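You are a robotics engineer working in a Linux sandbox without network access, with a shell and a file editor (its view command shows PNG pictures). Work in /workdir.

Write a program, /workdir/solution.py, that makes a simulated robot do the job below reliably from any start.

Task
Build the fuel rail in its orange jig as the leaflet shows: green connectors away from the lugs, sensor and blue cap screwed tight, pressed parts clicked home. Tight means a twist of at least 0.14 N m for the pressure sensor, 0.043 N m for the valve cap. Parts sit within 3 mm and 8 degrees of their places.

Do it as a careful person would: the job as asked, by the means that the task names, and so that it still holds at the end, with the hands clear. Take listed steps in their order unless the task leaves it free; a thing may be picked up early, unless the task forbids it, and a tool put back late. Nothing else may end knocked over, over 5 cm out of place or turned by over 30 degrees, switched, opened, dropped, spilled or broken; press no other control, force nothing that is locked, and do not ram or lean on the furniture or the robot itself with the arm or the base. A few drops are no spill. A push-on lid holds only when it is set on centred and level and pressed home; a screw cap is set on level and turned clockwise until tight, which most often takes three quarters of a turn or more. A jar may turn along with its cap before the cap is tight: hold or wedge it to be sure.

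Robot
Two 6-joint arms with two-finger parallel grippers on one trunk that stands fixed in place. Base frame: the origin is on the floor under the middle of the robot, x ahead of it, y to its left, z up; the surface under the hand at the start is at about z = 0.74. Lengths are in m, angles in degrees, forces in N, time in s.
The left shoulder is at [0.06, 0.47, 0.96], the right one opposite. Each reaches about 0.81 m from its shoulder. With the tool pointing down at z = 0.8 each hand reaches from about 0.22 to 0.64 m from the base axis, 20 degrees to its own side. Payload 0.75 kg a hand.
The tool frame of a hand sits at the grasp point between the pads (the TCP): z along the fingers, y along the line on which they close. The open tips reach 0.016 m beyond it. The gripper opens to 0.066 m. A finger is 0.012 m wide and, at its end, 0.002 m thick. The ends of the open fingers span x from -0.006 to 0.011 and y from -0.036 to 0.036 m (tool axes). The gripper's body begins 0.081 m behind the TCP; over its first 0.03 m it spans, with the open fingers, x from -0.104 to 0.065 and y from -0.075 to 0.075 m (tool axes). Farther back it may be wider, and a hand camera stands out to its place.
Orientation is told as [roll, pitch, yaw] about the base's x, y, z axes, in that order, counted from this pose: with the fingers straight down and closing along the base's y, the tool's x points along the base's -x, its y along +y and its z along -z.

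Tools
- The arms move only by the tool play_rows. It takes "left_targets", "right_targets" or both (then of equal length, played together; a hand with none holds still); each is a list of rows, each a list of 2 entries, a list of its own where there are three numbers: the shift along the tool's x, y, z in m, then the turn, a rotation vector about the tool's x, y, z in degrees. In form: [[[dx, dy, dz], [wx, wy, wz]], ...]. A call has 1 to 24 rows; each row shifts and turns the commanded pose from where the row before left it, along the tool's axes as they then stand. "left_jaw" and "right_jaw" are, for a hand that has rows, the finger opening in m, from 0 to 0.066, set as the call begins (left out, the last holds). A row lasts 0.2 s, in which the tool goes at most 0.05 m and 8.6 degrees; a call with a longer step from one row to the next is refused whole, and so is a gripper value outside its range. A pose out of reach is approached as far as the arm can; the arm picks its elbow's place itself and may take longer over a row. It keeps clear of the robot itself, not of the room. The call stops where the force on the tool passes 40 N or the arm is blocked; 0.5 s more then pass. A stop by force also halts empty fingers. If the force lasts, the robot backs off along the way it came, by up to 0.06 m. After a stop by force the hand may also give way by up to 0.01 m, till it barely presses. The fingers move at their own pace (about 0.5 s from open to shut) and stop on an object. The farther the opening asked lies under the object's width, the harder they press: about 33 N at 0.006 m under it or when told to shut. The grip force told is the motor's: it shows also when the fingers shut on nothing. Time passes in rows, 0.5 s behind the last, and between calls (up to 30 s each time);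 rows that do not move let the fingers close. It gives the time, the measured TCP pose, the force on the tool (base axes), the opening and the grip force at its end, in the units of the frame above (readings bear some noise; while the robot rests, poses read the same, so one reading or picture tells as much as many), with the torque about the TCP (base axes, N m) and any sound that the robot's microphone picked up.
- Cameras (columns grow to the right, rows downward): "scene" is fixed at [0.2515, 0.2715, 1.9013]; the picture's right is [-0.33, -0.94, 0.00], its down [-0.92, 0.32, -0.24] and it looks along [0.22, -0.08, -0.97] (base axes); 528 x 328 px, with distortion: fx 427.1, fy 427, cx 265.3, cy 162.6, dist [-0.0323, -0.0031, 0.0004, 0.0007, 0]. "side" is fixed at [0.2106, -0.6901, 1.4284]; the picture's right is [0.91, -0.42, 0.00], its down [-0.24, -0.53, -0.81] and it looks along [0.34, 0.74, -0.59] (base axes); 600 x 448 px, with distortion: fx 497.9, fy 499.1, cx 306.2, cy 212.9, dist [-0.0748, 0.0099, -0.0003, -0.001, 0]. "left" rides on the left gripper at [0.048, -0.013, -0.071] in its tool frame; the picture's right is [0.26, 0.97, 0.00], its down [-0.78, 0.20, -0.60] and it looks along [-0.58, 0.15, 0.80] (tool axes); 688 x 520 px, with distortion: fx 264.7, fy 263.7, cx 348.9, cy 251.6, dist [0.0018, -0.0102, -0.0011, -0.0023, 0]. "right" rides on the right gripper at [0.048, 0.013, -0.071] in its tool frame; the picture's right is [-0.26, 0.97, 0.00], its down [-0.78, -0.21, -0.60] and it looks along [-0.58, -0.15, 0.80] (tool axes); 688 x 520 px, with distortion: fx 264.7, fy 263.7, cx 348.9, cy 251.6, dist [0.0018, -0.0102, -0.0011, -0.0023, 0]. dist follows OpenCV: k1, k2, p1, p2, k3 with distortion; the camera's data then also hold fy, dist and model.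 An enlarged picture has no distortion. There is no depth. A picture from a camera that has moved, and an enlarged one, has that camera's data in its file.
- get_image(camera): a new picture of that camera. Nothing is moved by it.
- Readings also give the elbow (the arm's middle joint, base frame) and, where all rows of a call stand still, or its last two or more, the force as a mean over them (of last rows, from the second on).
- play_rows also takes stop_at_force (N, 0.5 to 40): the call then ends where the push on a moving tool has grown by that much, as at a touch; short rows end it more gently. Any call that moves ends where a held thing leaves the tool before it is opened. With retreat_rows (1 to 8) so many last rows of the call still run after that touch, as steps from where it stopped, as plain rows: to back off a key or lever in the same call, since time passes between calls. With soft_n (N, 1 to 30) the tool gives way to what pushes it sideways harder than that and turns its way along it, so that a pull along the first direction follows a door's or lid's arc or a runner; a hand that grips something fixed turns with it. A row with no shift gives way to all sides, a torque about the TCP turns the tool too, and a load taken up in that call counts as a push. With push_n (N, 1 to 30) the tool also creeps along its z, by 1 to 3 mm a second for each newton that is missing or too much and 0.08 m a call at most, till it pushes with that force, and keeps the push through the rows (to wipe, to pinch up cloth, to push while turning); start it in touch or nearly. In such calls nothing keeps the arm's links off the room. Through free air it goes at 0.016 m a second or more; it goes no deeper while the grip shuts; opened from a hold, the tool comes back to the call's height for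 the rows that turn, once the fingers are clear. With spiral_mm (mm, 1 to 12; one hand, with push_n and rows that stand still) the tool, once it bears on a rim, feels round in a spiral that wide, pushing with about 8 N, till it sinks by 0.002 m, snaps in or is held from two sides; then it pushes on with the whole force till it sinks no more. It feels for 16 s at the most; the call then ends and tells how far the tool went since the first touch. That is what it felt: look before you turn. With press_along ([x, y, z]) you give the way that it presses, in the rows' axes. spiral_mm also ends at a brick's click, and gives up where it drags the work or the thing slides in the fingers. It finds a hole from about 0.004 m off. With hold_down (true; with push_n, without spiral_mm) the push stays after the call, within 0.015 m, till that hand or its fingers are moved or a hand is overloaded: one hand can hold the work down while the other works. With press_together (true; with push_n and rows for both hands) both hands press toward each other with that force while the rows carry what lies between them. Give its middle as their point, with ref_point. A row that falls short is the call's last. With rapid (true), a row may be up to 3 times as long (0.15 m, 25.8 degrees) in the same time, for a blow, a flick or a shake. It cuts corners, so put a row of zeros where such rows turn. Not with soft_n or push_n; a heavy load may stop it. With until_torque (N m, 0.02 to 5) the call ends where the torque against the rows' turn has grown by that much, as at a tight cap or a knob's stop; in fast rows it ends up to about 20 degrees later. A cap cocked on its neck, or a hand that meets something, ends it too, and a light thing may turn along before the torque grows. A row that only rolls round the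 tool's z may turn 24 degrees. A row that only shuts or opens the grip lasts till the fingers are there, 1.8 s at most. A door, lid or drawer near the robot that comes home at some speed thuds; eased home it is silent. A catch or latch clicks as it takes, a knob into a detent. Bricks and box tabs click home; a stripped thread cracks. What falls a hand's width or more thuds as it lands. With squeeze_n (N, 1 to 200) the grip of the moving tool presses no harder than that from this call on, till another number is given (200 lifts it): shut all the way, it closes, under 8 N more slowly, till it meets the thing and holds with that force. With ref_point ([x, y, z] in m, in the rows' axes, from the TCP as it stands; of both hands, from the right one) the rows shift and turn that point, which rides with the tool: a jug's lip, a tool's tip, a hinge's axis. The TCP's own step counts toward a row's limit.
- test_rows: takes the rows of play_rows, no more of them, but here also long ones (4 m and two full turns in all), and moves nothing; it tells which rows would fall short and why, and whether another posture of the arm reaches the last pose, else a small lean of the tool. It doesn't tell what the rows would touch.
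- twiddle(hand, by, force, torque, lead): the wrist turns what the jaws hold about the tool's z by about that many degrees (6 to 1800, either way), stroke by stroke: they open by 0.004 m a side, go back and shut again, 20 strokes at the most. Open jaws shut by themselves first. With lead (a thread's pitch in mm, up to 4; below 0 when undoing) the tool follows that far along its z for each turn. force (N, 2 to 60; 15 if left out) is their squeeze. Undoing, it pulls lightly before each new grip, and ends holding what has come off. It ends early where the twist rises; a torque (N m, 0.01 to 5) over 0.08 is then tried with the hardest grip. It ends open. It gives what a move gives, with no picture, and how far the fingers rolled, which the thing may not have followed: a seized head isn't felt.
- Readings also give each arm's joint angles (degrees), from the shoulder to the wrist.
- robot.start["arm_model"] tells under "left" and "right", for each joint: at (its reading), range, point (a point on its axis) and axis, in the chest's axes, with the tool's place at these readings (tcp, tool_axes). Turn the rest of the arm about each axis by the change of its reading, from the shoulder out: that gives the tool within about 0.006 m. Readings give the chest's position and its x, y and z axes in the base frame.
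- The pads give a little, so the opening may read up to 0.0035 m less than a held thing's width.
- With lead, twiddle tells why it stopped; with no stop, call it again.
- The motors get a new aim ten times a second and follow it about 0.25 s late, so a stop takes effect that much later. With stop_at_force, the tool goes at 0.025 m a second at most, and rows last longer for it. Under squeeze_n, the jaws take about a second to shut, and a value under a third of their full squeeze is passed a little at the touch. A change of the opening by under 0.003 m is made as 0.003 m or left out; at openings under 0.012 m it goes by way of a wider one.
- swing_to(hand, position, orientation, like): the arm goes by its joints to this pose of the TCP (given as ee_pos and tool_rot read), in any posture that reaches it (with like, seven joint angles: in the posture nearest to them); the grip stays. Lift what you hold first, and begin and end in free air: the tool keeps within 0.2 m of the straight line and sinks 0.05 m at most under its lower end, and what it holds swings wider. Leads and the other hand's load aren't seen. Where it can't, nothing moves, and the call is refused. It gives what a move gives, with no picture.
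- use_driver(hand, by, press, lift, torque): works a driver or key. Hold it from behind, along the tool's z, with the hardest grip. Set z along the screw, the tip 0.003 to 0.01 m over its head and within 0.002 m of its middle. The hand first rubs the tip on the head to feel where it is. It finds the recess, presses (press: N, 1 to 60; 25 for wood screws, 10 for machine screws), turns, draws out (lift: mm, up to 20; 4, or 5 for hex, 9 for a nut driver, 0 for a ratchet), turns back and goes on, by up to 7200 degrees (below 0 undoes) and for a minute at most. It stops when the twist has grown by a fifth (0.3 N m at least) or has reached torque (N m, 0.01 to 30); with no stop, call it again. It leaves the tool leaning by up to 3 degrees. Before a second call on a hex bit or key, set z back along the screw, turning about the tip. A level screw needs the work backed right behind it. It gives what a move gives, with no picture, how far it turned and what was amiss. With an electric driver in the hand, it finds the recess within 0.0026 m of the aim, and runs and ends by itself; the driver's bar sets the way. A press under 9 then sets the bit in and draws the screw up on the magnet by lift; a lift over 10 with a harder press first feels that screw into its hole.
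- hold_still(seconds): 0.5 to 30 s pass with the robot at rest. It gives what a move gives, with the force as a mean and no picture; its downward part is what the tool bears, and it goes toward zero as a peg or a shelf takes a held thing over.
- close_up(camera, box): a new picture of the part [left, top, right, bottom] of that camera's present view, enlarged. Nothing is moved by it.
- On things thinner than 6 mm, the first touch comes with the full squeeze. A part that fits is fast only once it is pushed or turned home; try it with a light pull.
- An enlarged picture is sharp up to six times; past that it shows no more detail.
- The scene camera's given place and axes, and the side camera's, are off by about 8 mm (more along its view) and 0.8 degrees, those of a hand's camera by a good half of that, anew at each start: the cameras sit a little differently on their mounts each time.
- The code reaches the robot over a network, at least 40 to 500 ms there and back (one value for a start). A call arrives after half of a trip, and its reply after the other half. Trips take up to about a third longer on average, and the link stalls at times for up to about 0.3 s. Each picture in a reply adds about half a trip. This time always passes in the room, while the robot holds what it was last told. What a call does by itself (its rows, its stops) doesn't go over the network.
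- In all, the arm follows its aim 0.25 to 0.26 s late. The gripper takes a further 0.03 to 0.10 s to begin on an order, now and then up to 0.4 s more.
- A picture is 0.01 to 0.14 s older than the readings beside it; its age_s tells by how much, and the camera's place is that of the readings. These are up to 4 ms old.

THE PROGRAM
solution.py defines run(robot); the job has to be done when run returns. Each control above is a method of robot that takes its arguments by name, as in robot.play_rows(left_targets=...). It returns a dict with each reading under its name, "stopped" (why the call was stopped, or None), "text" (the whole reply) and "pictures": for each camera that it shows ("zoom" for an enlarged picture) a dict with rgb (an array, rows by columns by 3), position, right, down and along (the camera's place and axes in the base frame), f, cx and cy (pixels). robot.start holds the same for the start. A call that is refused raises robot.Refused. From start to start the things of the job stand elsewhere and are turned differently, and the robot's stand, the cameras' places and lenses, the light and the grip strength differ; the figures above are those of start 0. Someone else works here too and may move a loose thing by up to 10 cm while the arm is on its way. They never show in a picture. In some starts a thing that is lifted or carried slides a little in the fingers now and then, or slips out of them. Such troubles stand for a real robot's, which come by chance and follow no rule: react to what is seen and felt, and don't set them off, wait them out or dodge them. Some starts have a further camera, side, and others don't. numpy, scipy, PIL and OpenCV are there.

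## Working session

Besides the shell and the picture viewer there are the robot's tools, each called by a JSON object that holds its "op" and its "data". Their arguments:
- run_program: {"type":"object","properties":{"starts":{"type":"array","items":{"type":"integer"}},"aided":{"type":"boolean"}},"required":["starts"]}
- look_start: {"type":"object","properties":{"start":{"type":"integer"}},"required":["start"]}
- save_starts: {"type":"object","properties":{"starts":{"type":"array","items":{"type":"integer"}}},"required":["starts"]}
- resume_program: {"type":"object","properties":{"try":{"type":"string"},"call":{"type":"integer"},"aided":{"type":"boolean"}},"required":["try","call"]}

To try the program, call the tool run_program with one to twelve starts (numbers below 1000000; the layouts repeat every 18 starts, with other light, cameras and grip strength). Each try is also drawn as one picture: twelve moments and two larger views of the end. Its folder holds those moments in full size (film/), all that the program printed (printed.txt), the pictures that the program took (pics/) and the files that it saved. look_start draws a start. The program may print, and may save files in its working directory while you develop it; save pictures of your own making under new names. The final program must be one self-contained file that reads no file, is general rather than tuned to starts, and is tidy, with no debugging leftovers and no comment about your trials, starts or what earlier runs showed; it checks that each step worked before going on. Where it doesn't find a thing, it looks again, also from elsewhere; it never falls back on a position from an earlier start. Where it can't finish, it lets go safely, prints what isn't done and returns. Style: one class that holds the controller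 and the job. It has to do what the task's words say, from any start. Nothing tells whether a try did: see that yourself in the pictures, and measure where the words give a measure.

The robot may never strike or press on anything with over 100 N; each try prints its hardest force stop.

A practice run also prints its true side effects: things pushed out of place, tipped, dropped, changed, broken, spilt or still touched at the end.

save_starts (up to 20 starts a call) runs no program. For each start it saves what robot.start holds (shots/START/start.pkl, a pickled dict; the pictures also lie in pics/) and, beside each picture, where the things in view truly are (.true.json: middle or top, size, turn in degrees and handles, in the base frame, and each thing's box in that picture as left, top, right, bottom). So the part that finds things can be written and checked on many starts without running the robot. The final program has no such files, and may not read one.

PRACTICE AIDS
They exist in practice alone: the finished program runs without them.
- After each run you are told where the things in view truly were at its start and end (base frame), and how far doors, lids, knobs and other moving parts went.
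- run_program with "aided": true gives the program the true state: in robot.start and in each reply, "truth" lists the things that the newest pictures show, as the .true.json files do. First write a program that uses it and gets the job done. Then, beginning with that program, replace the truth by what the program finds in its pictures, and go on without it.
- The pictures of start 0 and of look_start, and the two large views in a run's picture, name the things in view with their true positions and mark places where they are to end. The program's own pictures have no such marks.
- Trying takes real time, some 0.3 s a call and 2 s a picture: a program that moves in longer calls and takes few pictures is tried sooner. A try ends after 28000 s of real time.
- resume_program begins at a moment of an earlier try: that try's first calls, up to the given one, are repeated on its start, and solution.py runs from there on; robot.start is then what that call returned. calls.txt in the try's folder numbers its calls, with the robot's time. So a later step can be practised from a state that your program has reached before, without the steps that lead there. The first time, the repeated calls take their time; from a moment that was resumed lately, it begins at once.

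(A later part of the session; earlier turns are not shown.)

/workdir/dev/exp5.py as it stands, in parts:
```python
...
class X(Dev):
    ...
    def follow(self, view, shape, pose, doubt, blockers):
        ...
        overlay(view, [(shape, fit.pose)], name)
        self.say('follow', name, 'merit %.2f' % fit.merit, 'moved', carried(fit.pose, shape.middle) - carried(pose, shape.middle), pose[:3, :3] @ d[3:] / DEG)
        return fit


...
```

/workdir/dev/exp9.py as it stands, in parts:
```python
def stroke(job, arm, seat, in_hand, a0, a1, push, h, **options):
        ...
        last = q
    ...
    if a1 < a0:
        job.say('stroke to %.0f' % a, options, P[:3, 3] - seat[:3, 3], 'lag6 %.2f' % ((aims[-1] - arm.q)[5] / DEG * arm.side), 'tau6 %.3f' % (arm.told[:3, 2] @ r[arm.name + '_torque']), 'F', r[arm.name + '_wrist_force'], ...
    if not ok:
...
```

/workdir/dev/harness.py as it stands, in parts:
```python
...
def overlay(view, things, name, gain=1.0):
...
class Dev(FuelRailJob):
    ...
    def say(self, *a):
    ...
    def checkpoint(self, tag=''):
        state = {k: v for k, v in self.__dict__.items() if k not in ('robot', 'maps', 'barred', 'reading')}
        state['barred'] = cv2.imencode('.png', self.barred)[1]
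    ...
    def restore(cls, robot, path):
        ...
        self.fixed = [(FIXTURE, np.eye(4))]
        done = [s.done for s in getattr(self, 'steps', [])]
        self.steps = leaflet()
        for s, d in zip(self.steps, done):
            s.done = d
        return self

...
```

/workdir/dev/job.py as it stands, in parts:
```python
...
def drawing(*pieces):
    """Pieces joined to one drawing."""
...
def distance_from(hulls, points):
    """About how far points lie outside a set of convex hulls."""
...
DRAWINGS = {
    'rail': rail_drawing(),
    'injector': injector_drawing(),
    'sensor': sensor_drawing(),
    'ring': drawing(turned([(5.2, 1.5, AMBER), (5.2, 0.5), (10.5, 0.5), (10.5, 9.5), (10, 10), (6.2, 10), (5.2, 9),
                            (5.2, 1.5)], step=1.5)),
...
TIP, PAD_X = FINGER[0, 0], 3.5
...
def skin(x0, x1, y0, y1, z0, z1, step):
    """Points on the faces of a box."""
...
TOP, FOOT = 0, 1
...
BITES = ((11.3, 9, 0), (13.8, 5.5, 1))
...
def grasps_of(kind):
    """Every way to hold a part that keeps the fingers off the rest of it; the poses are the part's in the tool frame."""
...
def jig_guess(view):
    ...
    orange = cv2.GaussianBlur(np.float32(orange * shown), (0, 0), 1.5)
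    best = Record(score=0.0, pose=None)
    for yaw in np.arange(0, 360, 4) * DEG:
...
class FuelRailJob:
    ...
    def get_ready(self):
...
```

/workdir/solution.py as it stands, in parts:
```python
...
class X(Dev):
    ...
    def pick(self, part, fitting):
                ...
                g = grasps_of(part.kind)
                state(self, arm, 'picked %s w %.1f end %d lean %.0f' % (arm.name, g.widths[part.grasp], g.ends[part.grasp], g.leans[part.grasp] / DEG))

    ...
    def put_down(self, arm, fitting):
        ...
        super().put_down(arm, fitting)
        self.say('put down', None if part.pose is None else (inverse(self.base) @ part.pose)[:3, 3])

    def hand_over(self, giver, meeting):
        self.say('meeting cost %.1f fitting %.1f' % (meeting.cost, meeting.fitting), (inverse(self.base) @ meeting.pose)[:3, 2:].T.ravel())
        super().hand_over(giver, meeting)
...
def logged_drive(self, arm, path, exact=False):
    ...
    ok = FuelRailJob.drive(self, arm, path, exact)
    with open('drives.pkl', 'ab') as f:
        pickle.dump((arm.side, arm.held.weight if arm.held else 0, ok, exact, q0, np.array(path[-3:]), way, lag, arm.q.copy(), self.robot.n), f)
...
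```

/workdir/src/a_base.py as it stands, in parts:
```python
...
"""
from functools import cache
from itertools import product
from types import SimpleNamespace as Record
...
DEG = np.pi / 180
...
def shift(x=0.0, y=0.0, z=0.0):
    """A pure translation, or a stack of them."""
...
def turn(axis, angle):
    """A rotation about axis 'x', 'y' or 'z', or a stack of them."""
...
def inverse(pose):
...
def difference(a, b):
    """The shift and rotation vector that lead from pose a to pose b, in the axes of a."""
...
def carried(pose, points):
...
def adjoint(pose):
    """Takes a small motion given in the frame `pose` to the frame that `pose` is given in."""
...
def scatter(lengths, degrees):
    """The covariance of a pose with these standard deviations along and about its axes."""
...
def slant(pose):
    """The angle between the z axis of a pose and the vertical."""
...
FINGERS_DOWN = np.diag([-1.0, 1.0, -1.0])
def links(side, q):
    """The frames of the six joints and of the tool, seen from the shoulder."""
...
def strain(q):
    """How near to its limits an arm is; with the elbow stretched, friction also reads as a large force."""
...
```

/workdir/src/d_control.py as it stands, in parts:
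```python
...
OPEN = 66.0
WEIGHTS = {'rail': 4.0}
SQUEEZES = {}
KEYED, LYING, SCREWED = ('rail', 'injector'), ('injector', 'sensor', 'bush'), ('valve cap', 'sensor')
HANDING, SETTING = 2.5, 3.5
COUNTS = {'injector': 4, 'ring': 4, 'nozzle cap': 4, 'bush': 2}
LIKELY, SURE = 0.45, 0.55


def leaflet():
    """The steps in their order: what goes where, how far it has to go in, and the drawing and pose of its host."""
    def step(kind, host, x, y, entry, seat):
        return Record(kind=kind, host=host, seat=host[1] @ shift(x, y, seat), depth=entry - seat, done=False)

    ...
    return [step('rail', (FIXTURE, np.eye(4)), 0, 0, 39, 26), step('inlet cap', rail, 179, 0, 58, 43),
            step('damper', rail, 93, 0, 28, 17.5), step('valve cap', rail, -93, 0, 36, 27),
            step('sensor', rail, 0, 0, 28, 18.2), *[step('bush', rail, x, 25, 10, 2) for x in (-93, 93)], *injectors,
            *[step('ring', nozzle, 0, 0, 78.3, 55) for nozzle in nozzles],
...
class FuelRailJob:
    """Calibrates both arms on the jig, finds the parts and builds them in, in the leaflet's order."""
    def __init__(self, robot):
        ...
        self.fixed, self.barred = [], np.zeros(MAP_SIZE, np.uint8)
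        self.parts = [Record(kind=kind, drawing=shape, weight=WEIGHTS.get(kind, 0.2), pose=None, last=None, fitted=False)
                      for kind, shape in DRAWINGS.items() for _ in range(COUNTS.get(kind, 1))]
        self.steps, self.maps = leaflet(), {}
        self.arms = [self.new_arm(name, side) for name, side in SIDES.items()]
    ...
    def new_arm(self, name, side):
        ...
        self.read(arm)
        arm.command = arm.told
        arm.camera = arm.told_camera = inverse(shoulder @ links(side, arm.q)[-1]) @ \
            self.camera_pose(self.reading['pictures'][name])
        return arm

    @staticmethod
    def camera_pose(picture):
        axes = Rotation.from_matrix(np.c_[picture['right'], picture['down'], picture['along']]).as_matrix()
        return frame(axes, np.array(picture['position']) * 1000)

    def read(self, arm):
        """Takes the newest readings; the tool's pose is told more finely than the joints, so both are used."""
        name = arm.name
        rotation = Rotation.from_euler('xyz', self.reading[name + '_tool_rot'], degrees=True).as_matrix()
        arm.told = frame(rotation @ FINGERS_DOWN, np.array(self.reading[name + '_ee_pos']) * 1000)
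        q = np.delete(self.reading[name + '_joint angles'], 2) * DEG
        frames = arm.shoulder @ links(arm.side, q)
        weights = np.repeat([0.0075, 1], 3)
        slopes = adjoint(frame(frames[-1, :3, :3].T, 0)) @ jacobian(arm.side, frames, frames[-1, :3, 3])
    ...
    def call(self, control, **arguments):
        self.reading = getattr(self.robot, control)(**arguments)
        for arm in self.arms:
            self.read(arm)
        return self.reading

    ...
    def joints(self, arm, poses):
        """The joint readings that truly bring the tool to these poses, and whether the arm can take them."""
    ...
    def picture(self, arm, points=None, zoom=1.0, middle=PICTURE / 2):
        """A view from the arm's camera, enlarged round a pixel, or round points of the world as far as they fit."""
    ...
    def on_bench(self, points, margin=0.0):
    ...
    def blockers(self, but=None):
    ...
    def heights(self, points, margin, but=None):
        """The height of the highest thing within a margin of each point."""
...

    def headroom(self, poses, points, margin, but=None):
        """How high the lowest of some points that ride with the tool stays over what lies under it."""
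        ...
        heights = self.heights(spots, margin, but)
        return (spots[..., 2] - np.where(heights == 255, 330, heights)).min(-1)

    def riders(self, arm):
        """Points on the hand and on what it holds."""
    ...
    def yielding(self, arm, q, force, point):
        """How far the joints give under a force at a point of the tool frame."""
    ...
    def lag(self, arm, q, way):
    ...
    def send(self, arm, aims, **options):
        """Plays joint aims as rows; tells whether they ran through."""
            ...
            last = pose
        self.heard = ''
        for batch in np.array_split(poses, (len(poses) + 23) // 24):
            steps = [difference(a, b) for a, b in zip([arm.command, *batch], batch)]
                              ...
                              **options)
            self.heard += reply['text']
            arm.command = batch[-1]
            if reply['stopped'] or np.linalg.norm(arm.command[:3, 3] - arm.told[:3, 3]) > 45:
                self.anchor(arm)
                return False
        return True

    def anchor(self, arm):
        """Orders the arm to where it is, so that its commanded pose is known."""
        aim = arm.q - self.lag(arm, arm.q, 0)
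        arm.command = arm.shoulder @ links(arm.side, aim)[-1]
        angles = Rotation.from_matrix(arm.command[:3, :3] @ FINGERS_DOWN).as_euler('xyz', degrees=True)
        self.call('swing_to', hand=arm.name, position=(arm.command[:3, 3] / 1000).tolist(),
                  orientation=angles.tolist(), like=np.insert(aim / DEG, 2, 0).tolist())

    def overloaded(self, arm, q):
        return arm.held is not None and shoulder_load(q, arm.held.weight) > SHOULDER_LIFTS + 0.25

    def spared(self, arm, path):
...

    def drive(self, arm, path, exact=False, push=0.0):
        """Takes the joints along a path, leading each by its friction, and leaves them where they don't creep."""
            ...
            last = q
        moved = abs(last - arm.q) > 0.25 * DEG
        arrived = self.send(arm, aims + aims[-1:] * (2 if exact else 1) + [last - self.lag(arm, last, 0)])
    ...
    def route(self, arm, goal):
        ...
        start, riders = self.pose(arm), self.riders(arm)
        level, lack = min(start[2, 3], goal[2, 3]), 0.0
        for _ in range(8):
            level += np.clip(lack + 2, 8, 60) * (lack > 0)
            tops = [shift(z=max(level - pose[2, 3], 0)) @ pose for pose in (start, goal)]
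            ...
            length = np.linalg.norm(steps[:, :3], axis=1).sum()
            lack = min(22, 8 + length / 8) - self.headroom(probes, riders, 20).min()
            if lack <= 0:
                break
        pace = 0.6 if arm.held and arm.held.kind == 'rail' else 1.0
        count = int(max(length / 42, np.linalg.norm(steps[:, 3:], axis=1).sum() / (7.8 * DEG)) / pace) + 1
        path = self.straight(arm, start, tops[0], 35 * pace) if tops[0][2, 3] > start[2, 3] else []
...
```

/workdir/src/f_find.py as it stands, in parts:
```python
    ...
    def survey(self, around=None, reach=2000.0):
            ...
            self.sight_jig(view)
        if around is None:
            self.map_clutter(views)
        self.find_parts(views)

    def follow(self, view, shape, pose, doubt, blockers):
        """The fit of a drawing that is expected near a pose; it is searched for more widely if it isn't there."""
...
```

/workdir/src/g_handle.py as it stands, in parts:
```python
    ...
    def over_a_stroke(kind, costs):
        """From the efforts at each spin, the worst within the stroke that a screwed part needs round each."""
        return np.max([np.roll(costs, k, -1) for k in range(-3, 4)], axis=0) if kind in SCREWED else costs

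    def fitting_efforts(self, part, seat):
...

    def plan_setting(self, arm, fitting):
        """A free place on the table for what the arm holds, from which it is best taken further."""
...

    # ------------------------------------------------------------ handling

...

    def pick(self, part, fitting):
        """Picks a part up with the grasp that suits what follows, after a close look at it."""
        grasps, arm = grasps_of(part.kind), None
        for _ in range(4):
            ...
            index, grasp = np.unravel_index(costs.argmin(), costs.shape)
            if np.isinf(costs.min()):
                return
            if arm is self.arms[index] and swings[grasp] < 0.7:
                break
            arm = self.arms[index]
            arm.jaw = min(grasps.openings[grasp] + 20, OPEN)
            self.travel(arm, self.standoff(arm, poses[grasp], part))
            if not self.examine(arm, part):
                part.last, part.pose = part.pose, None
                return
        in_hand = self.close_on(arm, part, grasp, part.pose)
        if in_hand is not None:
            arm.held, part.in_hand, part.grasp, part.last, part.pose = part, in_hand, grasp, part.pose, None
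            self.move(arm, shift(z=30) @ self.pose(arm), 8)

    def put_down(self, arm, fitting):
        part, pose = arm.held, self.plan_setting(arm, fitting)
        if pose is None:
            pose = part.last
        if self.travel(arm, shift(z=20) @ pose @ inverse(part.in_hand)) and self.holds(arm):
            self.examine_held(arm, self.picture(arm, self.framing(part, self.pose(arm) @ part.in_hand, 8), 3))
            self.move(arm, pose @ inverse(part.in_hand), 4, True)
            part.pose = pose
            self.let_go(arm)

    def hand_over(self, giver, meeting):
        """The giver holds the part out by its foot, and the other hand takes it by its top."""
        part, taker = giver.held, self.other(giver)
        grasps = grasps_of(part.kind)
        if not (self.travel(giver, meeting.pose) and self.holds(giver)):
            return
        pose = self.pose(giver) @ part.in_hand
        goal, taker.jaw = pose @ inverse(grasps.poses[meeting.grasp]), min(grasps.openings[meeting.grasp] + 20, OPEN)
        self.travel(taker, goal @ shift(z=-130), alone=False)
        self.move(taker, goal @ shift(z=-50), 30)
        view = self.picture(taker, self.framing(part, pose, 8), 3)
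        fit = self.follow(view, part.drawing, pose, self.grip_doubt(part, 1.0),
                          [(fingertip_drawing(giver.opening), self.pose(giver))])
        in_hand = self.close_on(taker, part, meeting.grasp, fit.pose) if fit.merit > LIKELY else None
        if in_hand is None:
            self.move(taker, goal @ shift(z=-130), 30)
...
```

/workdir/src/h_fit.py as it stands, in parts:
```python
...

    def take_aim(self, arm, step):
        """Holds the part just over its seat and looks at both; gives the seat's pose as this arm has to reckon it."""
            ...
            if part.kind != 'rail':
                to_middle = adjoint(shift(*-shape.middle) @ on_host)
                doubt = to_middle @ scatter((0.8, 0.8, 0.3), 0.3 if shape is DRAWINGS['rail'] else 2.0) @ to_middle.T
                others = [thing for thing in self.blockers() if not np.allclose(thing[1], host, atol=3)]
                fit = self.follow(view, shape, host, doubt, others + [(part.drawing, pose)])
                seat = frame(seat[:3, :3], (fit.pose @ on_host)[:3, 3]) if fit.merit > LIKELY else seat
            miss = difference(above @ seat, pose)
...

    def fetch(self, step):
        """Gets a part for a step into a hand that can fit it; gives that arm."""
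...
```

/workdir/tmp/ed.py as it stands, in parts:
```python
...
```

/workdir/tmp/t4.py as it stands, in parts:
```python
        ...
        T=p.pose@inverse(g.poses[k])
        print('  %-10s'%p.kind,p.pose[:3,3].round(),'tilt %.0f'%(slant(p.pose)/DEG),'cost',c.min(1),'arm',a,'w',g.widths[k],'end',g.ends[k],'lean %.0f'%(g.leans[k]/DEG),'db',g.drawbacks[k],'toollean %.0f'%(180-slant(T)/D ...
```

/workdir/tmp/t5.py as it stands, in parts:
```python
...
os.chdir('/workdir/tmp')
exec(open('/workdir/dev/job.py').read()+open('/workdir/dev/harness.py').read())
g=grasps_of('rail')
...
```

View /workdir/runs/026_start0/h.png

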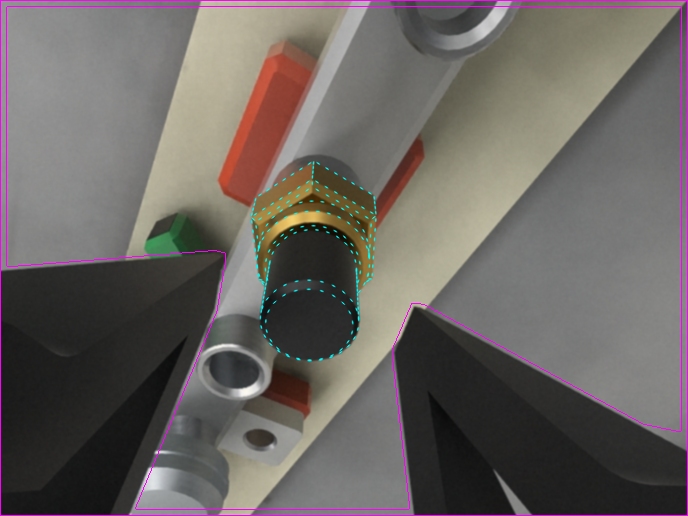

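```bash
cd /workdir
cat > tmp/e1.py <<'EOF'
exec(open('/workdir/tmp/ed.py').read())
sub('src/a_base.py', "from functools import cache\n", "from contextlib import contextmanager\nfrom functools import cache\n")
sub('src/d_control.py', "SQUEEZES = {}\n", "SQUEEZES = {}\nPITCHES = {'valve cap': 1.2, 'sensor': 1.5}\n")
sub('src/d_control.py', "KEYED, LYING, SCREWED = ('rail', 'injector'), ('injector', 'sensor', 'bush'), ('valve cap', 'sensor')",
    "KEYED, LYING = ('rail', 'injector'), ('injector', 'sensor', 'bush')")
sub('src/d_control.py', "step('valve cap', rail, -93, 0, 36, 27),", "step('valve cap', rail, -93, 0, 36, 28.4),")
sub('src/d_control.py', "step('sensor', rail, 0, 0, 28, 18.2), *[step('bush', rail, x, 25, 10, 2) for x in (-93, 93)], *injectors,",
    "step('sensor', rail, 0, 0, 28, 19.6), *[step('bush', rail, x, 25, 10, 2.8) for x in (-93, 93)], *injectors,")
sub('src/d_control.py', "depth=entry - seat, done=False)", "depth=entry - seat, part=None, done=False)")
sub('src/d_control.py', "pose=None, last=None, fitted=False)", "pose=None, last=None)")
sub('src/d_control.py', '''                self.anchor(arm)
                return False
        return True
''', '''                arm.command = arm.told
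                self.anchor(arm)
                return False
        return True
''')
between('src/d_control.py', "    def anchor(self, arm):", "    def overloaded", '''    def anchor(self, arm):
        """Orders the arm to where it is: this takes off any push, and makes its commanded pose known anew."""
        aim = arm.q - self.lag(arm, arm.q, 0)
        pose = arm.shoulder @ links(arm.side, aim)[-1]
        angles = Rotation.from_matrix(pose[:3, :3] @ FINGERS_DOWN).as_euler('xyz', degrees=True)
        with suppress(self.robot.Refused):
            self.call('swing_to', hand=arm.name, position=(pose[:3, 3] / 1000).tolist(), orientation=angles.tolist(),
                      like=np.insert(aim / DEG, 2, 0).tolist())
            arm.command = pose

''')
sub('src/a_base.py', "import contextmanager\n", "import contextmanager, suppress\n")
between('src/d_control.py', "    def drive(self", "        moved = abs(last", '''    def aims(self, arm, path, push=0.0):
        """Aims that lead each joint along a path by its friction, and press the fingertips down; the last way too."""
        aims, way = [], np.zeros(6)
        for last, q in zip([arm.q, *path], path):
            way = np.clip(way + (q - last) / (0.03 * DEG), -1, 1)
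            aims.append(q - self.lag(arm, q, way) + self.yielding(arm, q, (0, 0, -push), (PAD_X, 0, TIP)))
        return aims, way

    def drive(self, arm, path, exact=False):
        """Takes the joints along a path, and leaves them where they don't creep."""
        if exact:
            self.anchor(arm)
        path = self.spared(arm, path)
        (aims, way), last = self.aims(arm, path), path[-1]
''')
sub('src/d_control.py', '''            lack = min(22, 8 + length / 8) - self.headroom(probes, riders, 20).min()
''', '''            lack = min(22, 8 + length / 8) - self.headroom(probes, riders, 20, floor=floor * (length > 150)).min()
''')
sub('src/d_control.py', '''        level, lack = min(start[2, 3], goal[2, 3]), 0.0
''', '''        level, lack = min(start[2, 3], goal[2, 3]), 0.0
        pace, floor = (0.6, 0) if arm.held and arm.held.kind == 'rail' else (1.0, 25)
''')
sub('src/d_control.py', "        pace = 0.6 if arm.held and arm.held.kind == 'rail' else 1.0\n", "")
sub('src/d_control.py', "def headroom(self, poses, points, margin, but=None):", "def headroom(self, poses, points, margin, but=None, floor=0):")
sub('src/d_control.py', "np.where(heights == 255, 330, heights)).min(-1)", "np.where(heights == 255, 330, np.maximum(heights, floor, dtype=float))).min(-1)")
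sub('src/d_control.py', '''    def riders(self, arm):''', '''    @contextmanager
    def as_built(self, steps):
        """For the while, the parts of these steps count as standing in their seats."""
        fixed, self.fixed = self.fixed, self.fixed + [(DRAWINGS[step.kind], step.seat) for step in steps]
        yield
        self.fixed = fixed

    def riders(self, arm):''')
sub('src/g_handle.py', '''        """From the efforts at each spin, the worst within the stroke that a screwed part needs round each."""
        return np.max([np.roll(costs, k, -1) for k in range(-3, 4)], axis=0) if kind in SCREWED else costs
''', '''        """From the efforts at each spin, the worst in the quarter turn that a screwed part has to make from there."""
        return np.max([np.roll(costs, k, -1) for k in range(7)], axis=0) if kind in PITCHES else costs
''')
between('src/g_handle.py', "    def plan_setting", "    # ------------------------------------------------------------ handling", '''    def rests_for(self, part):
        """The turns in which a held part is best set down: steady, with the fingers side by side over the table."""
        tilts = (0,) if part.kind in ('rail', 'ring') else (0, 90, 180)
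        spins = {'rail': 360, 'injector': 180, 'sensor': 60}.get(part.kind, 15)
        rests = np.array([turn('y', tilt * DEG) @ turn('z', spin * DEG) for tilt in tilts
                          for spin in range(0, 360, spins)])
        rests[:, 2, 3] = 0.3 - (part.drawing.corners @ rests[:, 2, :3].T).min(0)
        hands = rests @ inverse(part.in_hand)
        awry = abs(hands[:, 2, 1]) + 9 * (np.pi - slant(hands) > 52 * DEG) + (part.kind in LYING) * abs(rests[:, 2, 2])
        return rests[awry < awry.min() + 0.1]

    def plan_setting(self, arm, fitting):
        """A free place on the table for what the arm holds, from which it is best taken further."""
        part, rests, count = arm.held, self.rests_for(arm.held), 20000
        spots = np.c_[self.rng.uniform(240, 700, count), self.rng.normal(0, 260, count), np.zeros(count)]
        poses = shift(*(carried(self.base, spots) * (1, 1, 0)).T) @ turn('z', self.rng.uniform(0, 2 * np.pi, count)) @ \\
            rests[self.rng.integers(len(rests), size=count)]
        q, usable = self.joints(arm, poses @ inverse(part.in_hand))
        usable &= (strain(q) < 4) & (q[:, 1] > (arm.q[1] if self.overloaded(arm, arm.q) else -np.pi))
        poses, swings = poses[usable][:2500], abs(q - arm.q).max(1)[usable][:2500]
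        points = part.drawing.skin[::3] @ np.swapaxes(poses[:, :3, :3], 1, 2) + poses[:, None, :3, 3]
        free = ((self.heights(points, 22) == 0) & self.on_bench(points, 30)).all(1)
        poses = poses[free]
        costs = self.delivery_effort(arm, poses @ inverse(part.in_hand)) / 2 + swings[free]
        rows = [k for k in np.argsort(costs + self.rng.uniform(0, 1.2, len(costs)))[:40] if np.isfinite(costs[k])]
        with self.as_built(self.steps[:self.steps.index(self.step_of(part))]):
            rows.sort(key=lambda k: costs[k] + self.picking_efforts(part, poses[k], fitting).min())
        return next((pose for pose in poses[rows]
                     if self.route(arm, shift(z=20) @ pose @ inverse(part.in_hand))[1] < 8), None)

''')
sub('src/g_handle.py', '''    def pick(self, part, fitting):
        """Picks a part up with the grasp that suits what follows, after a close look at it."""
''', '''    def take(self, part, fitting):
        """Grips a part with the grasp that suits what follows, after a close look at it; gives the arm that has it."""
''')
between('src/g_handle.py', "            if np.isinf(costs.min()):", "    def hand_over", '''            if np.isinf(costs.min()):
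                return None
            if arm is self.arms[index] and swings[grasp] < 0.7:
                break
            arm = self.arms[index]
            arm.jaw = min(grasps.openings[grasp] + 20, OPEN)
            self.travel(arm, self.standoff(arm, poses[grasp], part))
            if not self.examine(arm, part):
                self.look_for(part)
                return None
        in_hand = self.close_on(arm, part, grasp, part.pose)
        if in_hand is None:
            return None
        arm.held, part.in_hand, part.grasp, part.pose = part, in_hand, grasp, None
        return arm

    def pick(self, part, fitting):
        arm = self.take(part, fitting)
        if arm:
            self.move(arm, shift(z=30) @ self.pose(arm), 8)
        return arm

    def still_holds(self, arm):
        """Tells whether the part is still in the hand; one that has slipped out is looked for."""
        if arm.held and not self.holds(arm):
            part, arm.held = arm.held, None
            part.pose = self.pose(arm) @ part.in_hand
            self.grip(arm, grasps_of(part.kind).openings[part.grasp])
            self.move(arm, shift(z=50) @ self.pose(arm), 15)
            self.look_for(part)
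        return arm.held is not None

    def put_down(self, arm, fitting):
        """Sets the held part on a free place of the table; tells whether there was one."""
        part, pose = arm.held, self.plan_setting(arm, fitting)
        if pose is not None and self.travel(arm, shift(z=20) @ pose @ inverse(part.in_hand)) and self.holds(arm):
            self.examine_held(arm, self.picture(arm, self.framing(part, self.pose(arm) @ part.in_hand, 8), 3))
            self.move(arm, pose @ inverse(part.in_hand), 4, True)
            part.pose = pose
            self.let_go(arm)
        return pose is not None

''')
sub('src/f_find.py', '''    def follow(self, view''', '''    def look_for(self, part):
        """Searches the bench round the place where a part has gone missing."""
        spot, part.pose = carried(part.pose, part.drawing.middle) * (1, 1, 0), None
        for reach in (60 + part.drawing.radius, 160 + part.drawing.radius):
            if part.pose is None:
                self.survey(spot, reach)

    def follow(self, view''')
sub('src/f_find.py', '''        if around is None:
            self.map_clutter(views)
''', '''        if not self.blockers() and around is None:
            self.map_clutter(views)
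''')
sub('src/d_control.py', "pose=None, last=None)", "pose=None)")
between('src/h_fit.py', "    def fetch(self", None, '''    def bear(self, arm, goal, force):
        """Pushes the held part down the axis of its seat with about this force; gives its height over the seat."""
        level = shift(z=(self.pose(arm) - goal)[2] @ arm.held.in_hand[:, 3]) @ goal
        q, lower = self.joints(arm, np.array([level, shift(z=-3) @ level]))[0]
        way = np.sign(lower - arm.q) * (abs(lower - arm.q) > 0.05 * DEG)
        self.send(arm, [q - self.lag(arm, q, way) + self.yielding(arm, q, (0, 0, -force), arm.held.in_hand[:3, 3])] * 3)
        return (self.pose(arm) - goal)[2] @ arm.held.in_hand[:, 3]

    def push(self, arm, step, seat, most):
        """Feeds the held part into its seat with a rising force, till it clicks; gives its height and if it did."""
        goal, force = seat @ inverse(arm.held.in_hand), 3.0
        height = (self.pose(arm) - goal)[2] @ arm.held.in_hand[:, 3]
        if height > step.depth + 2:
            height = step.depth + 2
            self.move(arm, shift(z=height) @ goal, 3, True)
        clicked = False
        while force <= (most if height < step.depth - RIM else 11) and height > -4 and self.holds(arm) and not clicked:
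            before, height = height, self.bear(arm, goal, force)
            clicked = 'snap' in self.heard or 'click' in self.heard
            force += 0 if before - height > 1 else 2 if force < 9 else 3
        self.anchor(arm)
        return height, clicked

    def spin_path(self, arm, pose, start, end):
        """The joint path that turns the held part, at this pose, about its axis from one angle to another."""
        angles = np.linspace(start, end, int(abs(end - start) / (7.6 * DEG)) + 2)[1:]
        return list(self.joints(arm, pose @ turn('z', angles) @ inverse(arm.held.in_hand))[0])

    def stroke(self, arm, pose, start, end, push=0.0, pause=0):
        """Turns the hand clockwise about the part's axis; gives the torque, in N m, that the wrist reads at the end."""
        self.send(arm, self.aims(arm, [arm.q] * pause + self.spin_path(arm, pose, start, end), push)[0])
        return -arm.told[:3, 2] @ self.reading[arm.name + '_torque']

    def spin_range(self, arm, seat):
        """The angles between which the arm can turn the held part with ease, half a turn apart at most."""
        angles = np.arange(3, -10, -1) * 15 * DEG
        costs = self.delivery_effort(arm, seat @ turn('z', angles) @ inverse(arm.held.in_hand))
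        easy = costs < np.nan_to_num(costs[3:10], posinf=0).max() + 1
        return angles[3 - np.cumprod(easy[2::-1]).sum()], angles[9 + np.cumprod(easy[10:]).sum()]

    def screw(self, arm, step, seat, height):
        """Screws the held part down stroke by stroke till the fingers slip on it; tells whether it is tight."""
        part, opening = arm.held, grasps_of(arm.held.kind).openings[arm.held.grasp]
        (high, low), pitch = self.spin_range(arm, seat), PITCHES[part.kind] / (2 * np.pi)
        pose, slips = shift(z=height) @ seat, 0
        self.stroke(arm, pose, 0, low, push=3)
        self.anchor(arm)
        self.grip(arm, opening)
        self.drive(arm, self.spin_path(arm, pose, low, low + 30 * DEG))
        idle = self.stroke(arm, pose, low + 30 * DEG, low)
        for _ in range(int((height / pitch + 3 * np.pi) / (high - low)) + 2):
            height = max(height - pitch * (high - low), 0.5)
            pose, arm.jaw = shift(z=height) @ seat, opening
            self.anchor(arm)
            self.drive(arm, [arm.q] * 3 + self.spin_path(arm, pose, low, high))
            self.grip(arm, 0.0)
            twist = self.stroke(arm, pose, high, low) - idle
            slips = slips + 1 if twist > SLIP_TWIST and self.holds(arm) else 0
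            if slips == 2:
                return part.kind == 'valve cap' or self.tighten(arm, seat, low, idle)
        return False

    def tighten(self, arm, seat, angle, idle):
        """Takes the sensor by its hexagon and turns it in small steps till the twist is well over what is asked."""
        self.anchor(arm)
        self.grip(arm, HEXAGON_OPENING)
        start = angle + 90 * DEG
        self.drive(arm, self.spin_path(arm, seat, angle, start))
        pose = shift(z=-HEXAGON_DROP) @ seat
        self.move(arm, pose @ turn('z', start) @ inverse(arm.held.in_hand), 4, True)
        self.grip(arm, 0.0)
        steps = np.linspace(start, angle, 24)
        return any(self.stroke(arm, pose, a, b) - idle > SENSOR_TWIST for a, b in zip(steps, steps[1:]))

    def inspect(self, arm, step):
        """Looks at the part that was left in a seat; gives its offset from the seat, measured against its host."""
        part, (shape, host) = step.part, step.host
        view = self.picture(arm, self.framing(part, part.pose, 14), 1.5 if part.kind == 'rail' else 3)
        base = self.follow(view, shape, host, self.host_doubt(step), self.around(step))
        error = base.pose @ inverse(host) if base.merit > LIKELY else np.eye(4)
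        spin = 1.0 if part.kind in KEYED else 15.0
        fit = self.follow(view, part.drawing, error @ part.pose, scatter((0.6, 0.6, 1.5), (1, 1, spin)),
                          self.fixed + self.blockers(part))
        if fit.merit < LIKELY:
            return None
        part.pose = inverse(error) @ fit.pose
        offset = difference(step.seat, part.pose)
        return np.r_[offset[:3], slant(part.pose), offset[5] * (part.kind in KEYED)]

    def fit(self, arm, step, seat):
        """Lays, presses or screws the held part into its seat, and checks it; one that won't go in is kept in hand."""
        part = arm.held
        height, home = self.push(arm, step, seat, 7 if part.kind in PITCHES else 9 if part.kind == 'rail' else 30)
        if not self.holds(arm):
            return
        if not home and height > step.depth - RIM:
            self.move(arm, shift(z=10) @ self.pose(arm), 5)
            return
        if part.kind in PITCHES:
            home = self.screw(arm, step, seat, height)
            height = 0.0 if home else height
        step.part, part.pose = part, shift(*step.seat[:3, 3] - seat[:3, 3] + (0, 0, 0 if home else height)) @ seat
        self.anchor(arm)
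        self.let_go(arm, 50 if part.kind in ('rail', 'sensor') else 35)
        offset = self.inspect(arm, step)
        if offset is None and home:
            step.done = True
        elif offset is None:
            step.part = None
            self.look_for(part)
        elif np.linalg.norm(offset[:3]) < 2.2 and abs(offset[3:]).max() < (1.5 if part.kind == 'rail' else 6) * DEG:
            step.done = home or part.kind == 'rail'
        elif part.kind == 'rail' or np.linalg.norm(offset[:2]) > 3 or offset[3] > 6 * DEG:
            step.part = None
        if step.done and part.kind in KEYED:
            part.pose = step.seat

    # ------------------------------------------------------------ the job

    def loose(self, kind=None):
        return [part for part in self.parts if kind in (None, part.kind) and
                not any(step.part is part for step in self.steps)]

    def step_of(self, part):
        """The last of the steps that may need this part."""
        return [step for step in self.steps if step.kind == part.kind][-1]

    def room_at(self, part):
        """The least effort of gripping a part where it lies."""
        grasps = grasps_of(part.kind)
        return min((self.effort(arm, part.pose @ inverse(grasps.poses), grasps.openings, part) + grasps.drawbacks).min()
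                   for arm in self.arms)

    def set_aside(self, part):
        """Moves a part to a free place on the table."""
        for _ in range(3):
            fitting = self.fitting_efforts(part, self.step_of(part).seat)
            arm = part.pose is not None and self.pick(part, np.full_like(fitting, 99) if np.isinf(fitting).all() else fitting)
            if arm and self.still_holds(arm):
                for _ in range(3):
                    self.put_down(arm, fitting)
                    if not self.still_holds(arm):
                        return

    def make_way(self, step):
        """Moves the parts that lie in the way of a step, or that would be hard to get at after it."""
        for part in self.loose():
            if part.pose is None or part.kind == step.kind or np.linalg.norm((part.pose - step.seat)[:2, 3]) > 330:
                continue
            points = carried(part.pose, part.drawing.skin)
            cover, effort = self.heights(points, 5, part), self.room_at(part)
            with self.as_built([step]):
                hindered = (self.heights(points, 5, part) > cover).any() or self.room_at(part) > effort + SETTING
            if hindered:
                self.set_aside(part)

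    def free(self, part):
        """Moves the nearest neighbour away from a part that the fingers have no room at."""
        points = carried(part.pose, part.drawing.skin)
        gaps = [(distance_from([carried(other.pose, hull) for hull in other.drawing.hulls], points).min(), other)
                for other in self.loose() if other is not part and other.pose is not None and other.kind != 'rail']
        for gap, other in sorted(gaps, key=lambda pair: pair[0]):
            if gap < 40 and self.room_at(other) < np.inf:
                self.set_aside(other)
                return

    def fetch(self, step):
        """Gets a part for a step into a hand that can fit it; gives that arm."""
        searches = 0
        for _ in range(14):
            arm = next((arm for arm in self.arms if self.still_holds(arm)), None)
            known = [part for part in self.loose(step.kind) if part.pose is not None]
            fitting = self.fitting_efforts(self.loose(step.kind)[0], step.seat)
            if arm:
                own = self.seat_poses(arm, step)[1].min()
                if own < fitting.min() + SETTING + 1:
                    return arm
                meeting = self.plan_meeting(arm, fitting) if grasps_of(step.kind).ends[arm.held.grasp] == FOOT else None
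                if meeting and meeting.cost < np.inf and meeting.fitting < fitting.min() + SETTING + 2:
                    self.hand_over(arm, meeting)
                elif not self.put_down(arm, fitting) and own < np.inf:
                    return arm
            elif known:
                efforts = [self.picking_efforts(part, part.pose, fitting).min() for part in known]
                if min(efforts) < np.inf:
                    self.pick(known[np.argmin(efforts)], fitting)
                else:
                    self.free(known[0])
            elif searches < 3:
                searches += 1
                self.survey()
        return None

    def perform(self, step):
        """Carries out one step; a part that went in but not home is gripped again where it stands."""
        self.make_way(step)
        for _ in range(6):
            if step.part:
                part, seat = step.part, step.part.pose.copy()
                arm = self.take(part, self.fitting_efforts(part, step.seat))
                step.part = part if part.pose is not None and np.allclose(part.pose[:2, 3], seat[:2, 3], atol=3) else None
                if arm:
                    seat = self.pose(arm) @ part.in_hand
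                    self.fit(arm, step, shift(*seat[:2, 3], step.seat[2, 3]) @ turn('z', np.arctan2(seat[1, 0], seat[0, 0])))
            else:
                arm = self.fetch(step)
                if arm is None:
                    break
                seat = self.take_aim(arm, step)
                if seat is not None:
                    self.fit(arm, step, seat)
            if step.done:
                break
        return step.done

    def stand_clear(self):
        """Sets down what is still held, and takes both hands away from the work."""
        for arm in self.arms:
            for _ in range(3):
                if self.holds(arm):
                    self.put_down(arm, self.fitting_efforts(arm.held, self.step_of(arm.held).seat))
        for arm in self.arms:
            self.park(arm)

    def run(self):
        try:
            if self.get_ready():
                for _ in range(2):
                    if any(part.pose is None for part in self.parts):
                        self.survey()
                for step in self.steps:
                    if not self.perform(step):
                        break
        except self.robot.Refused as refusal:
            print('The robot refused a move:', refusal)
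        with suppress(self.robot.Refused):
            self.stand_clear()
        missing = [step.kind for step in self.steps if not step.done]
        print('Not done: ' + ', '.join(missing) + '.' if missing else 'The fuel rail is built.')


def run(robot):
    FuelRailJob(robot).run()
''')
sub('src/h_fit.py', '''                to_middle = adjoint(shift(*-shape.middle) @ on_host)
                doubt = to_middle @ scatter((0.8, 0.8, 0.3), 0.3 if shape is DRAWINGS['rail'] else 2.0) @ to_middle.T
                others = [thing for thing in self.blockers() if not np.allclose(thing[1], host, atol=3)]
                fit = self.follow(view, shape, host, doubt, others + [(part.drawing, pose)])
''', '''                fit = self.follow(view, shape, host, self.host_doubt(step), self.around(step) + [(part.drawing, pose)])
''')
sub('src/h_fit.py', '''    def take_aim(self''', '''    @staticmethod
    def host_doubt(step):
        """How far the thing that takes a part may be from its drawn place."""
        shape, host = step.host
        to_middle = adjoint(shift(*-shape.middle) @ inverse(host) @ step.seat)
        return to_middle @ scatter((0.8, 0.8, 0.3), 2.0 if shape is DRAWINGS['injector'] else 0.3) @ to_middle.T

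    def around(self, step):
        """All that may hide some of a step's host."""
        return [(shape, pose) for shape, pose in self.fixed + self.blockers()
                if not (shape is step.host[0] and np.allclose(pose, step.host[1], atol=3))]

    def take_aim(self''')
sub('src/d_control.py', "HANDING, SETTING = 2.5, 3.5\n", "HANDING, SETTING = 2.5, 3.5\nRIM = 1.3\nSLIP_TWIST, SENSOR_TWIST = 0.09, 0.26\nHEXAGON_DROP, HEXAGON_OPENING = 18.0, 36.0\n")
EOF
python3 tmp/e1.py; grep -n "\.fitted\|\.last\b" src/*.py
```

```text
(no output)
```

```bash
cd /workdir; cat > tmp/e1.py <<'EOF'
exec(open('/workdir/tmp/ed.py').read())
between('src/h_fit.py', "    def spin_range", "    def screw", '''    def spin_range(self, arm, seat):
        """The angles between which the arm can turn the held part with ease, half a turn apart at most."""
        angles = np.arange(-12, 13) * 15 * DEG
        costs = self.delivery_effort(arm, seat @ turn('z', angles) @ inverse(arm.held.in_hand))
        _, low, high = min((costs[i:j + 1].max() - 0.3 * (j - i) + 0.02 * i, i, j)
                           for i in range(13) for j in range(max(12, i + 3), i + 13))
        return angles[high], angles[low]

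''')
sub('src/h_fit.py', "self.tighten(arm, seat, low, idle)", "self.tighten(arm, seat, min(high, low + 90 * DEG), low, idle)")
between('src/h_fit.py', "    def tighten", "    def inspect", '''    def tighten(self, arm, seat, start, end, idle):
        """Takes the sensor by its hexagon and turns it in small steps till the twist is well over what is asked."""
        in_hand = arm.held.in_hand
        pose = shift(z=HEXAGON_HEIGHT - carried(inverse(in_hand), (PAD_X, 0, BITES[0][0]))[2]) @ seat
        self.anchor(arm)
        self.grip(arm, HEXAGON_OPENING)
        self.drive(arm, self.spin_path(arm, seat, end, start))
        self.move(arm, pose @ turn('z', start) @ inverse(in_hand), 4, True)
        self.grip(arm, 0.0)
        angles = np.arange(start, end, -4 * DEG)
        tight = any(self.stroke(arm, pose, a, b) - idle > SENSOR_TWIST for a, b in zip(angles, angles[1:]))
        self.grip(arm, HEXAGON_OPENING)
        return tight

''')
sub('src/d_control.py', "HEXAGON_DROP, HEXAGON_OPENING = 18.0, 36.0", "HEXAGON_HEIGHT, HEXAGON_OPENING = 17.0, 36.0")
sub('src/g_handle.py', "        self.grip(arm, grasps_of(part.kind).openings[part.grasp])\n        self.move(arm, self.pose(arm) @ shift(z=-back), 12)",
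   "        self.grip(arm, max(grasps_of(part.kind).openings[part.grasp], arm.jaw))\n        self.move(arm, self.pose(arm) @ shift(z=-back), 12)")
sub('src/h_fit.py', "def stroke(self, arm, pose, start, end, push=0.0, pause=0):", "def stroke(self, arm, pose, start, end, push=0.0):")
sub('src/h_fit.py', "[arm.q] * pause + self.spin_path(arm, pose, start, end), push)", "self.spin_path(arm, pose, start, end), push)")
sub('src/g_handle.py', "self.steps[:self.steps.index(self.step_of(part))]", "self.steps[:self.last_step(part)]")
between('src/h_fit.py', "    def step_of", "    def room_at", '''    def last_step(self, part):
        """The number of the last step that may need this part."""
        return max(k for k, step in enumerate(self.steps) if step.kind == part.kind)

''')
between('src/h_fit.py', "    def set_aside", "    def make_way", '''    def set_down(self, arm):
        """Empties a hand onto the table."""
        for _ in range(3):
            if self.still_holds(arm):
                self.put_down(arm, self.fitting_efforts(arm.held, self.steps[self.last_step(arm.held)].seat))

    def set_aside(self, part):
        """Moves a part to a free place on the table."""
        for _ in range(3):
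            arm = part.pose is not None and self.pick(part, self.fitting_efforts(part, self.steps[self.last_step(part)].seat))
            if arm:
                return self.set_down(arm)

''')
between('src/h_fit.py', "    def stand_clear", "    def run(self)", "")
sub('src/h_fit.py', '''            self.stand_clear()
''', '''            for arm in self.arms:
                self.set_down(arm)
            for arm in self.arms:
                self.park(arm)
''')
sub('src/d_control.py', "        self.heard = ''\n", "")
sub('src/d_control.py', "            self.heard += reply['text']\n", "")
sub('src/d_control.py', '''        self.reading = getattr(self.robot, control)(**arguments)
''', '''        self.reading = getattr(self.robot, control)(**arguments)
        self.clicked |= any(line.startswith('heard') and ('snap' in line or 'click' in line)
                            for line in self.reading['text'].splitlines())
''')
sub('src/d_control.py', "self.steps, self.maps = leaflet(), {}", "self.steps, self.maps, self.clicked = leaflet(), {}, False")
between('src/h_fit.py', "    def bear", "    def spin_path", '''    def height(self, arm, seat):
        return (self.pose(arm) @ arm.held.in_hand - seat)[2, 3]

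    def bear(self, arm, seat, force):
        """Pushes the held part down the axis of its seat with about this force."""
        in_hand = arm.held.in_hand
        q, lower = self.joints(arm, shift(z=self.height(arm, seat) - np.array([0, 3])) @ seat @ inverse(in_hand))[0]
        way = np.sign(lower - arm.q) * (abs(lower - arm.q) > 0.05 * DEG)
        self.send(arm, [q - self.lag(arm, q, way) + self.yielding(arm, q, (0, 0, -force), in_hand[:3, 3])] * 3)

    def push(self, arm, step, seat, most):
        """Feeds the held part into its seat with a rising force, till it clicks; gives its height over the seat."""
        force, self.clicked = 3.0, False
        if self.height(arm, seat) > step.depth + 2:
            self.move(arm, shift(z=step.depth + 2) @ seat @ inverse(arm.held.in_hand), 3, True)
        height = self.height(arm, seat)
        while force <= (most if height < step.depth - RIM else 11) and height > -4 and self.holds(arm) and not self.clicked:
            self.bear(arm, seat, force)
            before, height = height, self.height(arm, seat)
            force += 0 if before - height > 1 else 2 if force < 9 else 3
        self.anchor(arm)
        return height

''')
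sub('src/h_fit.py', '''        height, home = self.push(arm, step, seat, 7 if part.kind in PITCHES else 9 if part.kind == 'rail' else 30)
''', '''        height = self.push(arm, step, seat, 7 if part.kind in PITCHES else 9 if part.kind == 'rail' else 30)
        home = self.clicked
''')
sub('src/h_fit.py', '''                for step in self.steps:
                    if not self.perform(step):
                        break
''', '''                all(self.perform(step) for step in self.steps)
''')
sub('dev/harness.py', '''        done = [s.done for s in getattr(self, 'steps', [])]
        self.steps = leaflet()
        for s, d in zip(self.steps, done):
            s.done = d
''', '''        old, self.steps, self.clicked = getattr(self, 'steps', []), leaflet(), False
        fitted = [p for p in self.parts if getattr(p, 'fitted', False)]
        for s, o in zip(self.steps, old):
            s.done, s.part = o.done, getattr(o, 'part', None)
            if s.done and s.part is None:
                s.part = next(p for p in fitted if p.kind == s.kind and not any(t.part is p for t in self.steps))
''')
EOF
python3 tmp/e1.py
cat > dev/common.py <<'EOF'


import resource


def r1(v):
    return np.round(v, 1)


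class X(Dev):
    shots = 0
    stop_after = None

    def follow(self, view, shape, pose, doubt, blockers):
        fit = super().follow(view, shape, pose, doubt, blockers)
        d = difference(pose, fit.pose)
        self.shots += 1
        name = 'f%04d_%d.jpg' % (self.robot.n, self.shots)
        overlay(view, [(shape, fit.pose)], name)
        kind = next((k for k, s in DRAWINGS.items() if s is shape), 'jig')
        self.say('  follow', kind, name, 'merit %.2f' % fit.merit, r1(carried(fit.pose, shape.middle) - carried(pose, shape.middle)), r1(pose[:3, :3] @ d[3:] / DEG))
        return fit

    def sight_jig(self, view, doubt=None):
        return FuelRailJob.sight_jig(self, view, doubt)

    def survey(self, around=None, reach=2000.0):
        self.say('survey', around, reach)
        super().survey(around, reach)
        self.say('surveyed; missing', [p.kind for p in self.parts if p.pose is None], 'rss', resource.getrusage(0).ru_maxrss // 1000)
        if around is None:
            self.checkpoint('survey')

    def scan(self, around=None, reach=2000.0):
        views = super().scan(around, reach)
        self.say('views', len(views))
        return views

    def take(self, part, fitting):
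        self.say('take', part.kind, r1(part.pose[:3, 3]), 'tilt %.0f' % (slant(part.pose) / DEG))
        return super().take(part, fitting)

    def close_on(self, arm, part, grasp, pose):
        r = super().close_on(arm, part, grasp, pose)
        g = grasps_of(part.kind)
        self.say('  close_on', arm.name, 'w %.1f end %d lean %.0f' % (g.widths[grasp], g.ends[grasp], g.leans[grasp] / DEG), 'open %.1f' % arm.opening, 'FAILED' if r is None else r1((r - g.poses[grasp])[[0, 2], 3]), 'q', (arm.q / DEG).round())
        return r

    def put_down(self, arm, fitting):
        part = arm.held
        r = super().put_down(arm, fitting)
        self.say('put down', r, None if part.pose is None else r1(part.pose[:3, 3]))
        return r

    def hand_over(self, giver, meeting):
        self.say('meeting cost %.1f fitting %.1f' % (meeting.cost, meeting.fitting))
        super().hand_over(giver, meeting)
        self.say('handed', [a.held is not None for a in self.arms], [round(a.opening, 1) for a in self.arms])

    def set_aside(self, part):
        self.say('SET ASIDE', part.kind)
        super().set_aside(part)

    def look_for(self, part):
        self.say('LOST', part.kind)
        super().look_for(part)

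    def bear(self, arm, seat, force):
        if not self.trail:
            self.trail.append('at %s' % r1((self.pose(arm) @ arm.held.in_hand - seat)[:3, 3]))
        super().bear(arm, seat, force)
        self.trail.append('%d:%.1f' % (force, self.height(arm, seat)))

    def push(self, arm, step, seat, most):
        self.trail = []
        h = super().push(arm, step, seat, most)
        self.say('  push', arm.name, ' '.join(self.trail), 'CLICK' if self.clicked else 'no click', r1((self.pose(arm) @ arm.held.in_hand - seat)[:3, 3]), 'open %.1f' % arm.opening, 'q', (arm.q / DEG).round())
        return h

    def stroke(self, arm, pose, start, end, push=0.0):
        t = super().stroke(arm, pose, start, end, push)
        self.trail.append('%.2f' % t)
        self.last_stroke = r1((self.pose(arm) @ arm.held.in_hand - pose)[:3, 3])
        return t

    def screw(self, arm, step, seat, height):
        self.trail = []
        self.say('  range', r1(np.array(self.spin_range(arm, seat)) / DEG))
        ok = super().screw(arm, step, seat, height)
        self.say('  screw', ok, ' '.join(self.trail), self.last_stroke)
        return ok

    def inspect(self, arm, step):
        o = super().inspect(arm, step)
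        self.say('  inspect', None if o is None else (r1(o[:3]), r1(o[3:] / DEG)))
        return o

    def perform(self, step):
        if step.done:
            return True
        self.say('STEP', step.kind, step.seat[:2, 3])
        ok = super().perform(step)
        self.checkpoint('%s %s' % (step.kind, 'DONE' if ok else 'FAILED'))
        return ok and step.kind != self.stop_after

    def drive(self, arm, path, exact=False):
        q0 = arm.q.copy()
        ok = super().drive(arm, path, exact)
        with open('drives.pkl', 'ab') as f:
            pickle.dump((arm.side, arm.held.weight if arm.held else 0, ok, exact, q0, np.array(path[-3:]), arm.bias.copy(), arm.q.copy(), self.robot.n), f)
        return ok


def resumed(robot, path, stop_after=None):
    job = X.restore(robot, path)
    job.stop_after = stop_after
    job.get_ready = lambda: True
    for arm in job.arms:
        job.read(arm)
    return job
EOF
sed -i "s/if k not in ('robot', 'maps', 'barred', 'reading')}/if k not in ('robot', 'maps', 'barred', 'reading', 'get_ready', 'stop_after')}/" dev/harness.py
cat > dev/exp10.py <<'EOF'


def trial(robot):
    resumed(robot, '/workdir/runs/025_start0/state0486.pkl').run()
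EOF
python3 build.py dev/harness.py dev/common.py dev/exp10.py; python3 -c "
import sys; sys.path.insert(0,'dev'); import job"; python3 -m pyflakes dev/job.py 2>/dev/null
```

```text
(no output)
```

{"op": "resume_program", "data": {"try": "runs/025_start0", "call": 486}}

```text
start 0: the program ran to its end; ended at 1109 s after 50 calls; force stops 0; side effects: none; picture: runs/027_start0/film.png
truly, at the start (base frame, m): fuel rail middle [0.651, 0.078, 0.769], turned -92.0 degrees; cushion ring middle [0.419, 0.633, 0.745], turned -69.0 degrees; nozzle cap middle [0.299, 0.193, 0.749], turned 174.0 degrees; cushion ring middle [0.304, 0.501, 0.745], turned -59.0 degrees; nozzle cap middle [0.716, 0.389, 0.749], turned -104.0 degrees; cushion ring middle [0.407, 0.381, 0.745], turned 162.0 degrees; nozzle cap middle [0.467, 0.475, 0.749], turned -146.0 degrees; cushion ring middle [0.358, 0.268, 0.745], turned 109.0 degrees; nozzle cap middle [0.678, 0.458, 0.749], turned 116.0 degrees; fuel injector middle [0.4, 0.186, 0.748], turned 147.0 degrees; fuel injector middle [0.495, 0.054, 0.756], turned 116.0 degrees; fuel injector middle [0.597, 0.461, 0.748], turned 35.0 degrees; fuel injector middle [0.419, 0.126, 0.748], turned -84.0 degrees; pressure sensor middle [0.621, -0.342, 0.752], turned -95.0 degrees; pulse damper middle [0.577, 0.14, 0.756], turned -104.0 degrees; mounting bush middle [0.612, -0.294, 0.749], turned -178.0 degrees
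truly, at the end (base frame, m): fuel rail middle [0.518, 0.101, 0.795], turned -90.0 degrees; cushion ring middle [0.419, 0.633, 0.745], turned -69.0 degrees; nozzle cap middle [0.299, 0.193, 0.749], turned 174.0 degrees; cushion ring middle [0.304, 0.501, 0.745], turned -59.0 degrees; nozzle cap middle [0.716, 0.389, 0.749], turned -104.0 degrees; cushion ring middle [0.407, 0.381, 0.745], turned 162.0 degrees; nozzle cap middle [0.467, 0.475, 0.749], turned -146.0 degrees; cushion ring middle [0.358, 0.268, 0.745], turned 109.0 degrees; nozzle cap middle [0.678, 0.458, 0.749], turned 116.0 degrees; fuel injector middle [0.4, 0.186, 0.748], turned 147.0 degrees; fuel injector middle [0.495, 0.054, 0.756], turned 116.0 degrees; fuel injector middle [0.597, 0.461, 0.748], turned 35.0 degrees; fuel injector middle [0.419, 0.126, 0.748], turned -84.0 degrees; pressure sensor middle [0.505, 0.101, 0.808], turned 157.0 degrees; pulse damper middle [0.505, 0.008, 0.801], turned -76.0 degrees; mounting bush middle [0.531, 0.194, 0.779], turned -171.0 degrees
Not done: bush, injector, injector, injector, injector, ring, ring, ring, ring, nozzle cap, nozzle cap, nozzle cap, nozzle cap.
```

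```bash
cd /workdir; cat runs/027_start0/log.txt | cut -c1-250
```

```text
#486 t=0 cpu=1 survey None 2000.0
#535 t=1090 cpu=3 views 32
#535 t=1090 cpu=9 surveyed; missing [] rss 467
#535 t=1090 cpu=9 checkpoint survey
#535 t=1090 cpu=9 STEP bush [93. 25.]
#535 t=1090 cpu=15 checkpoint bush FAILED
```

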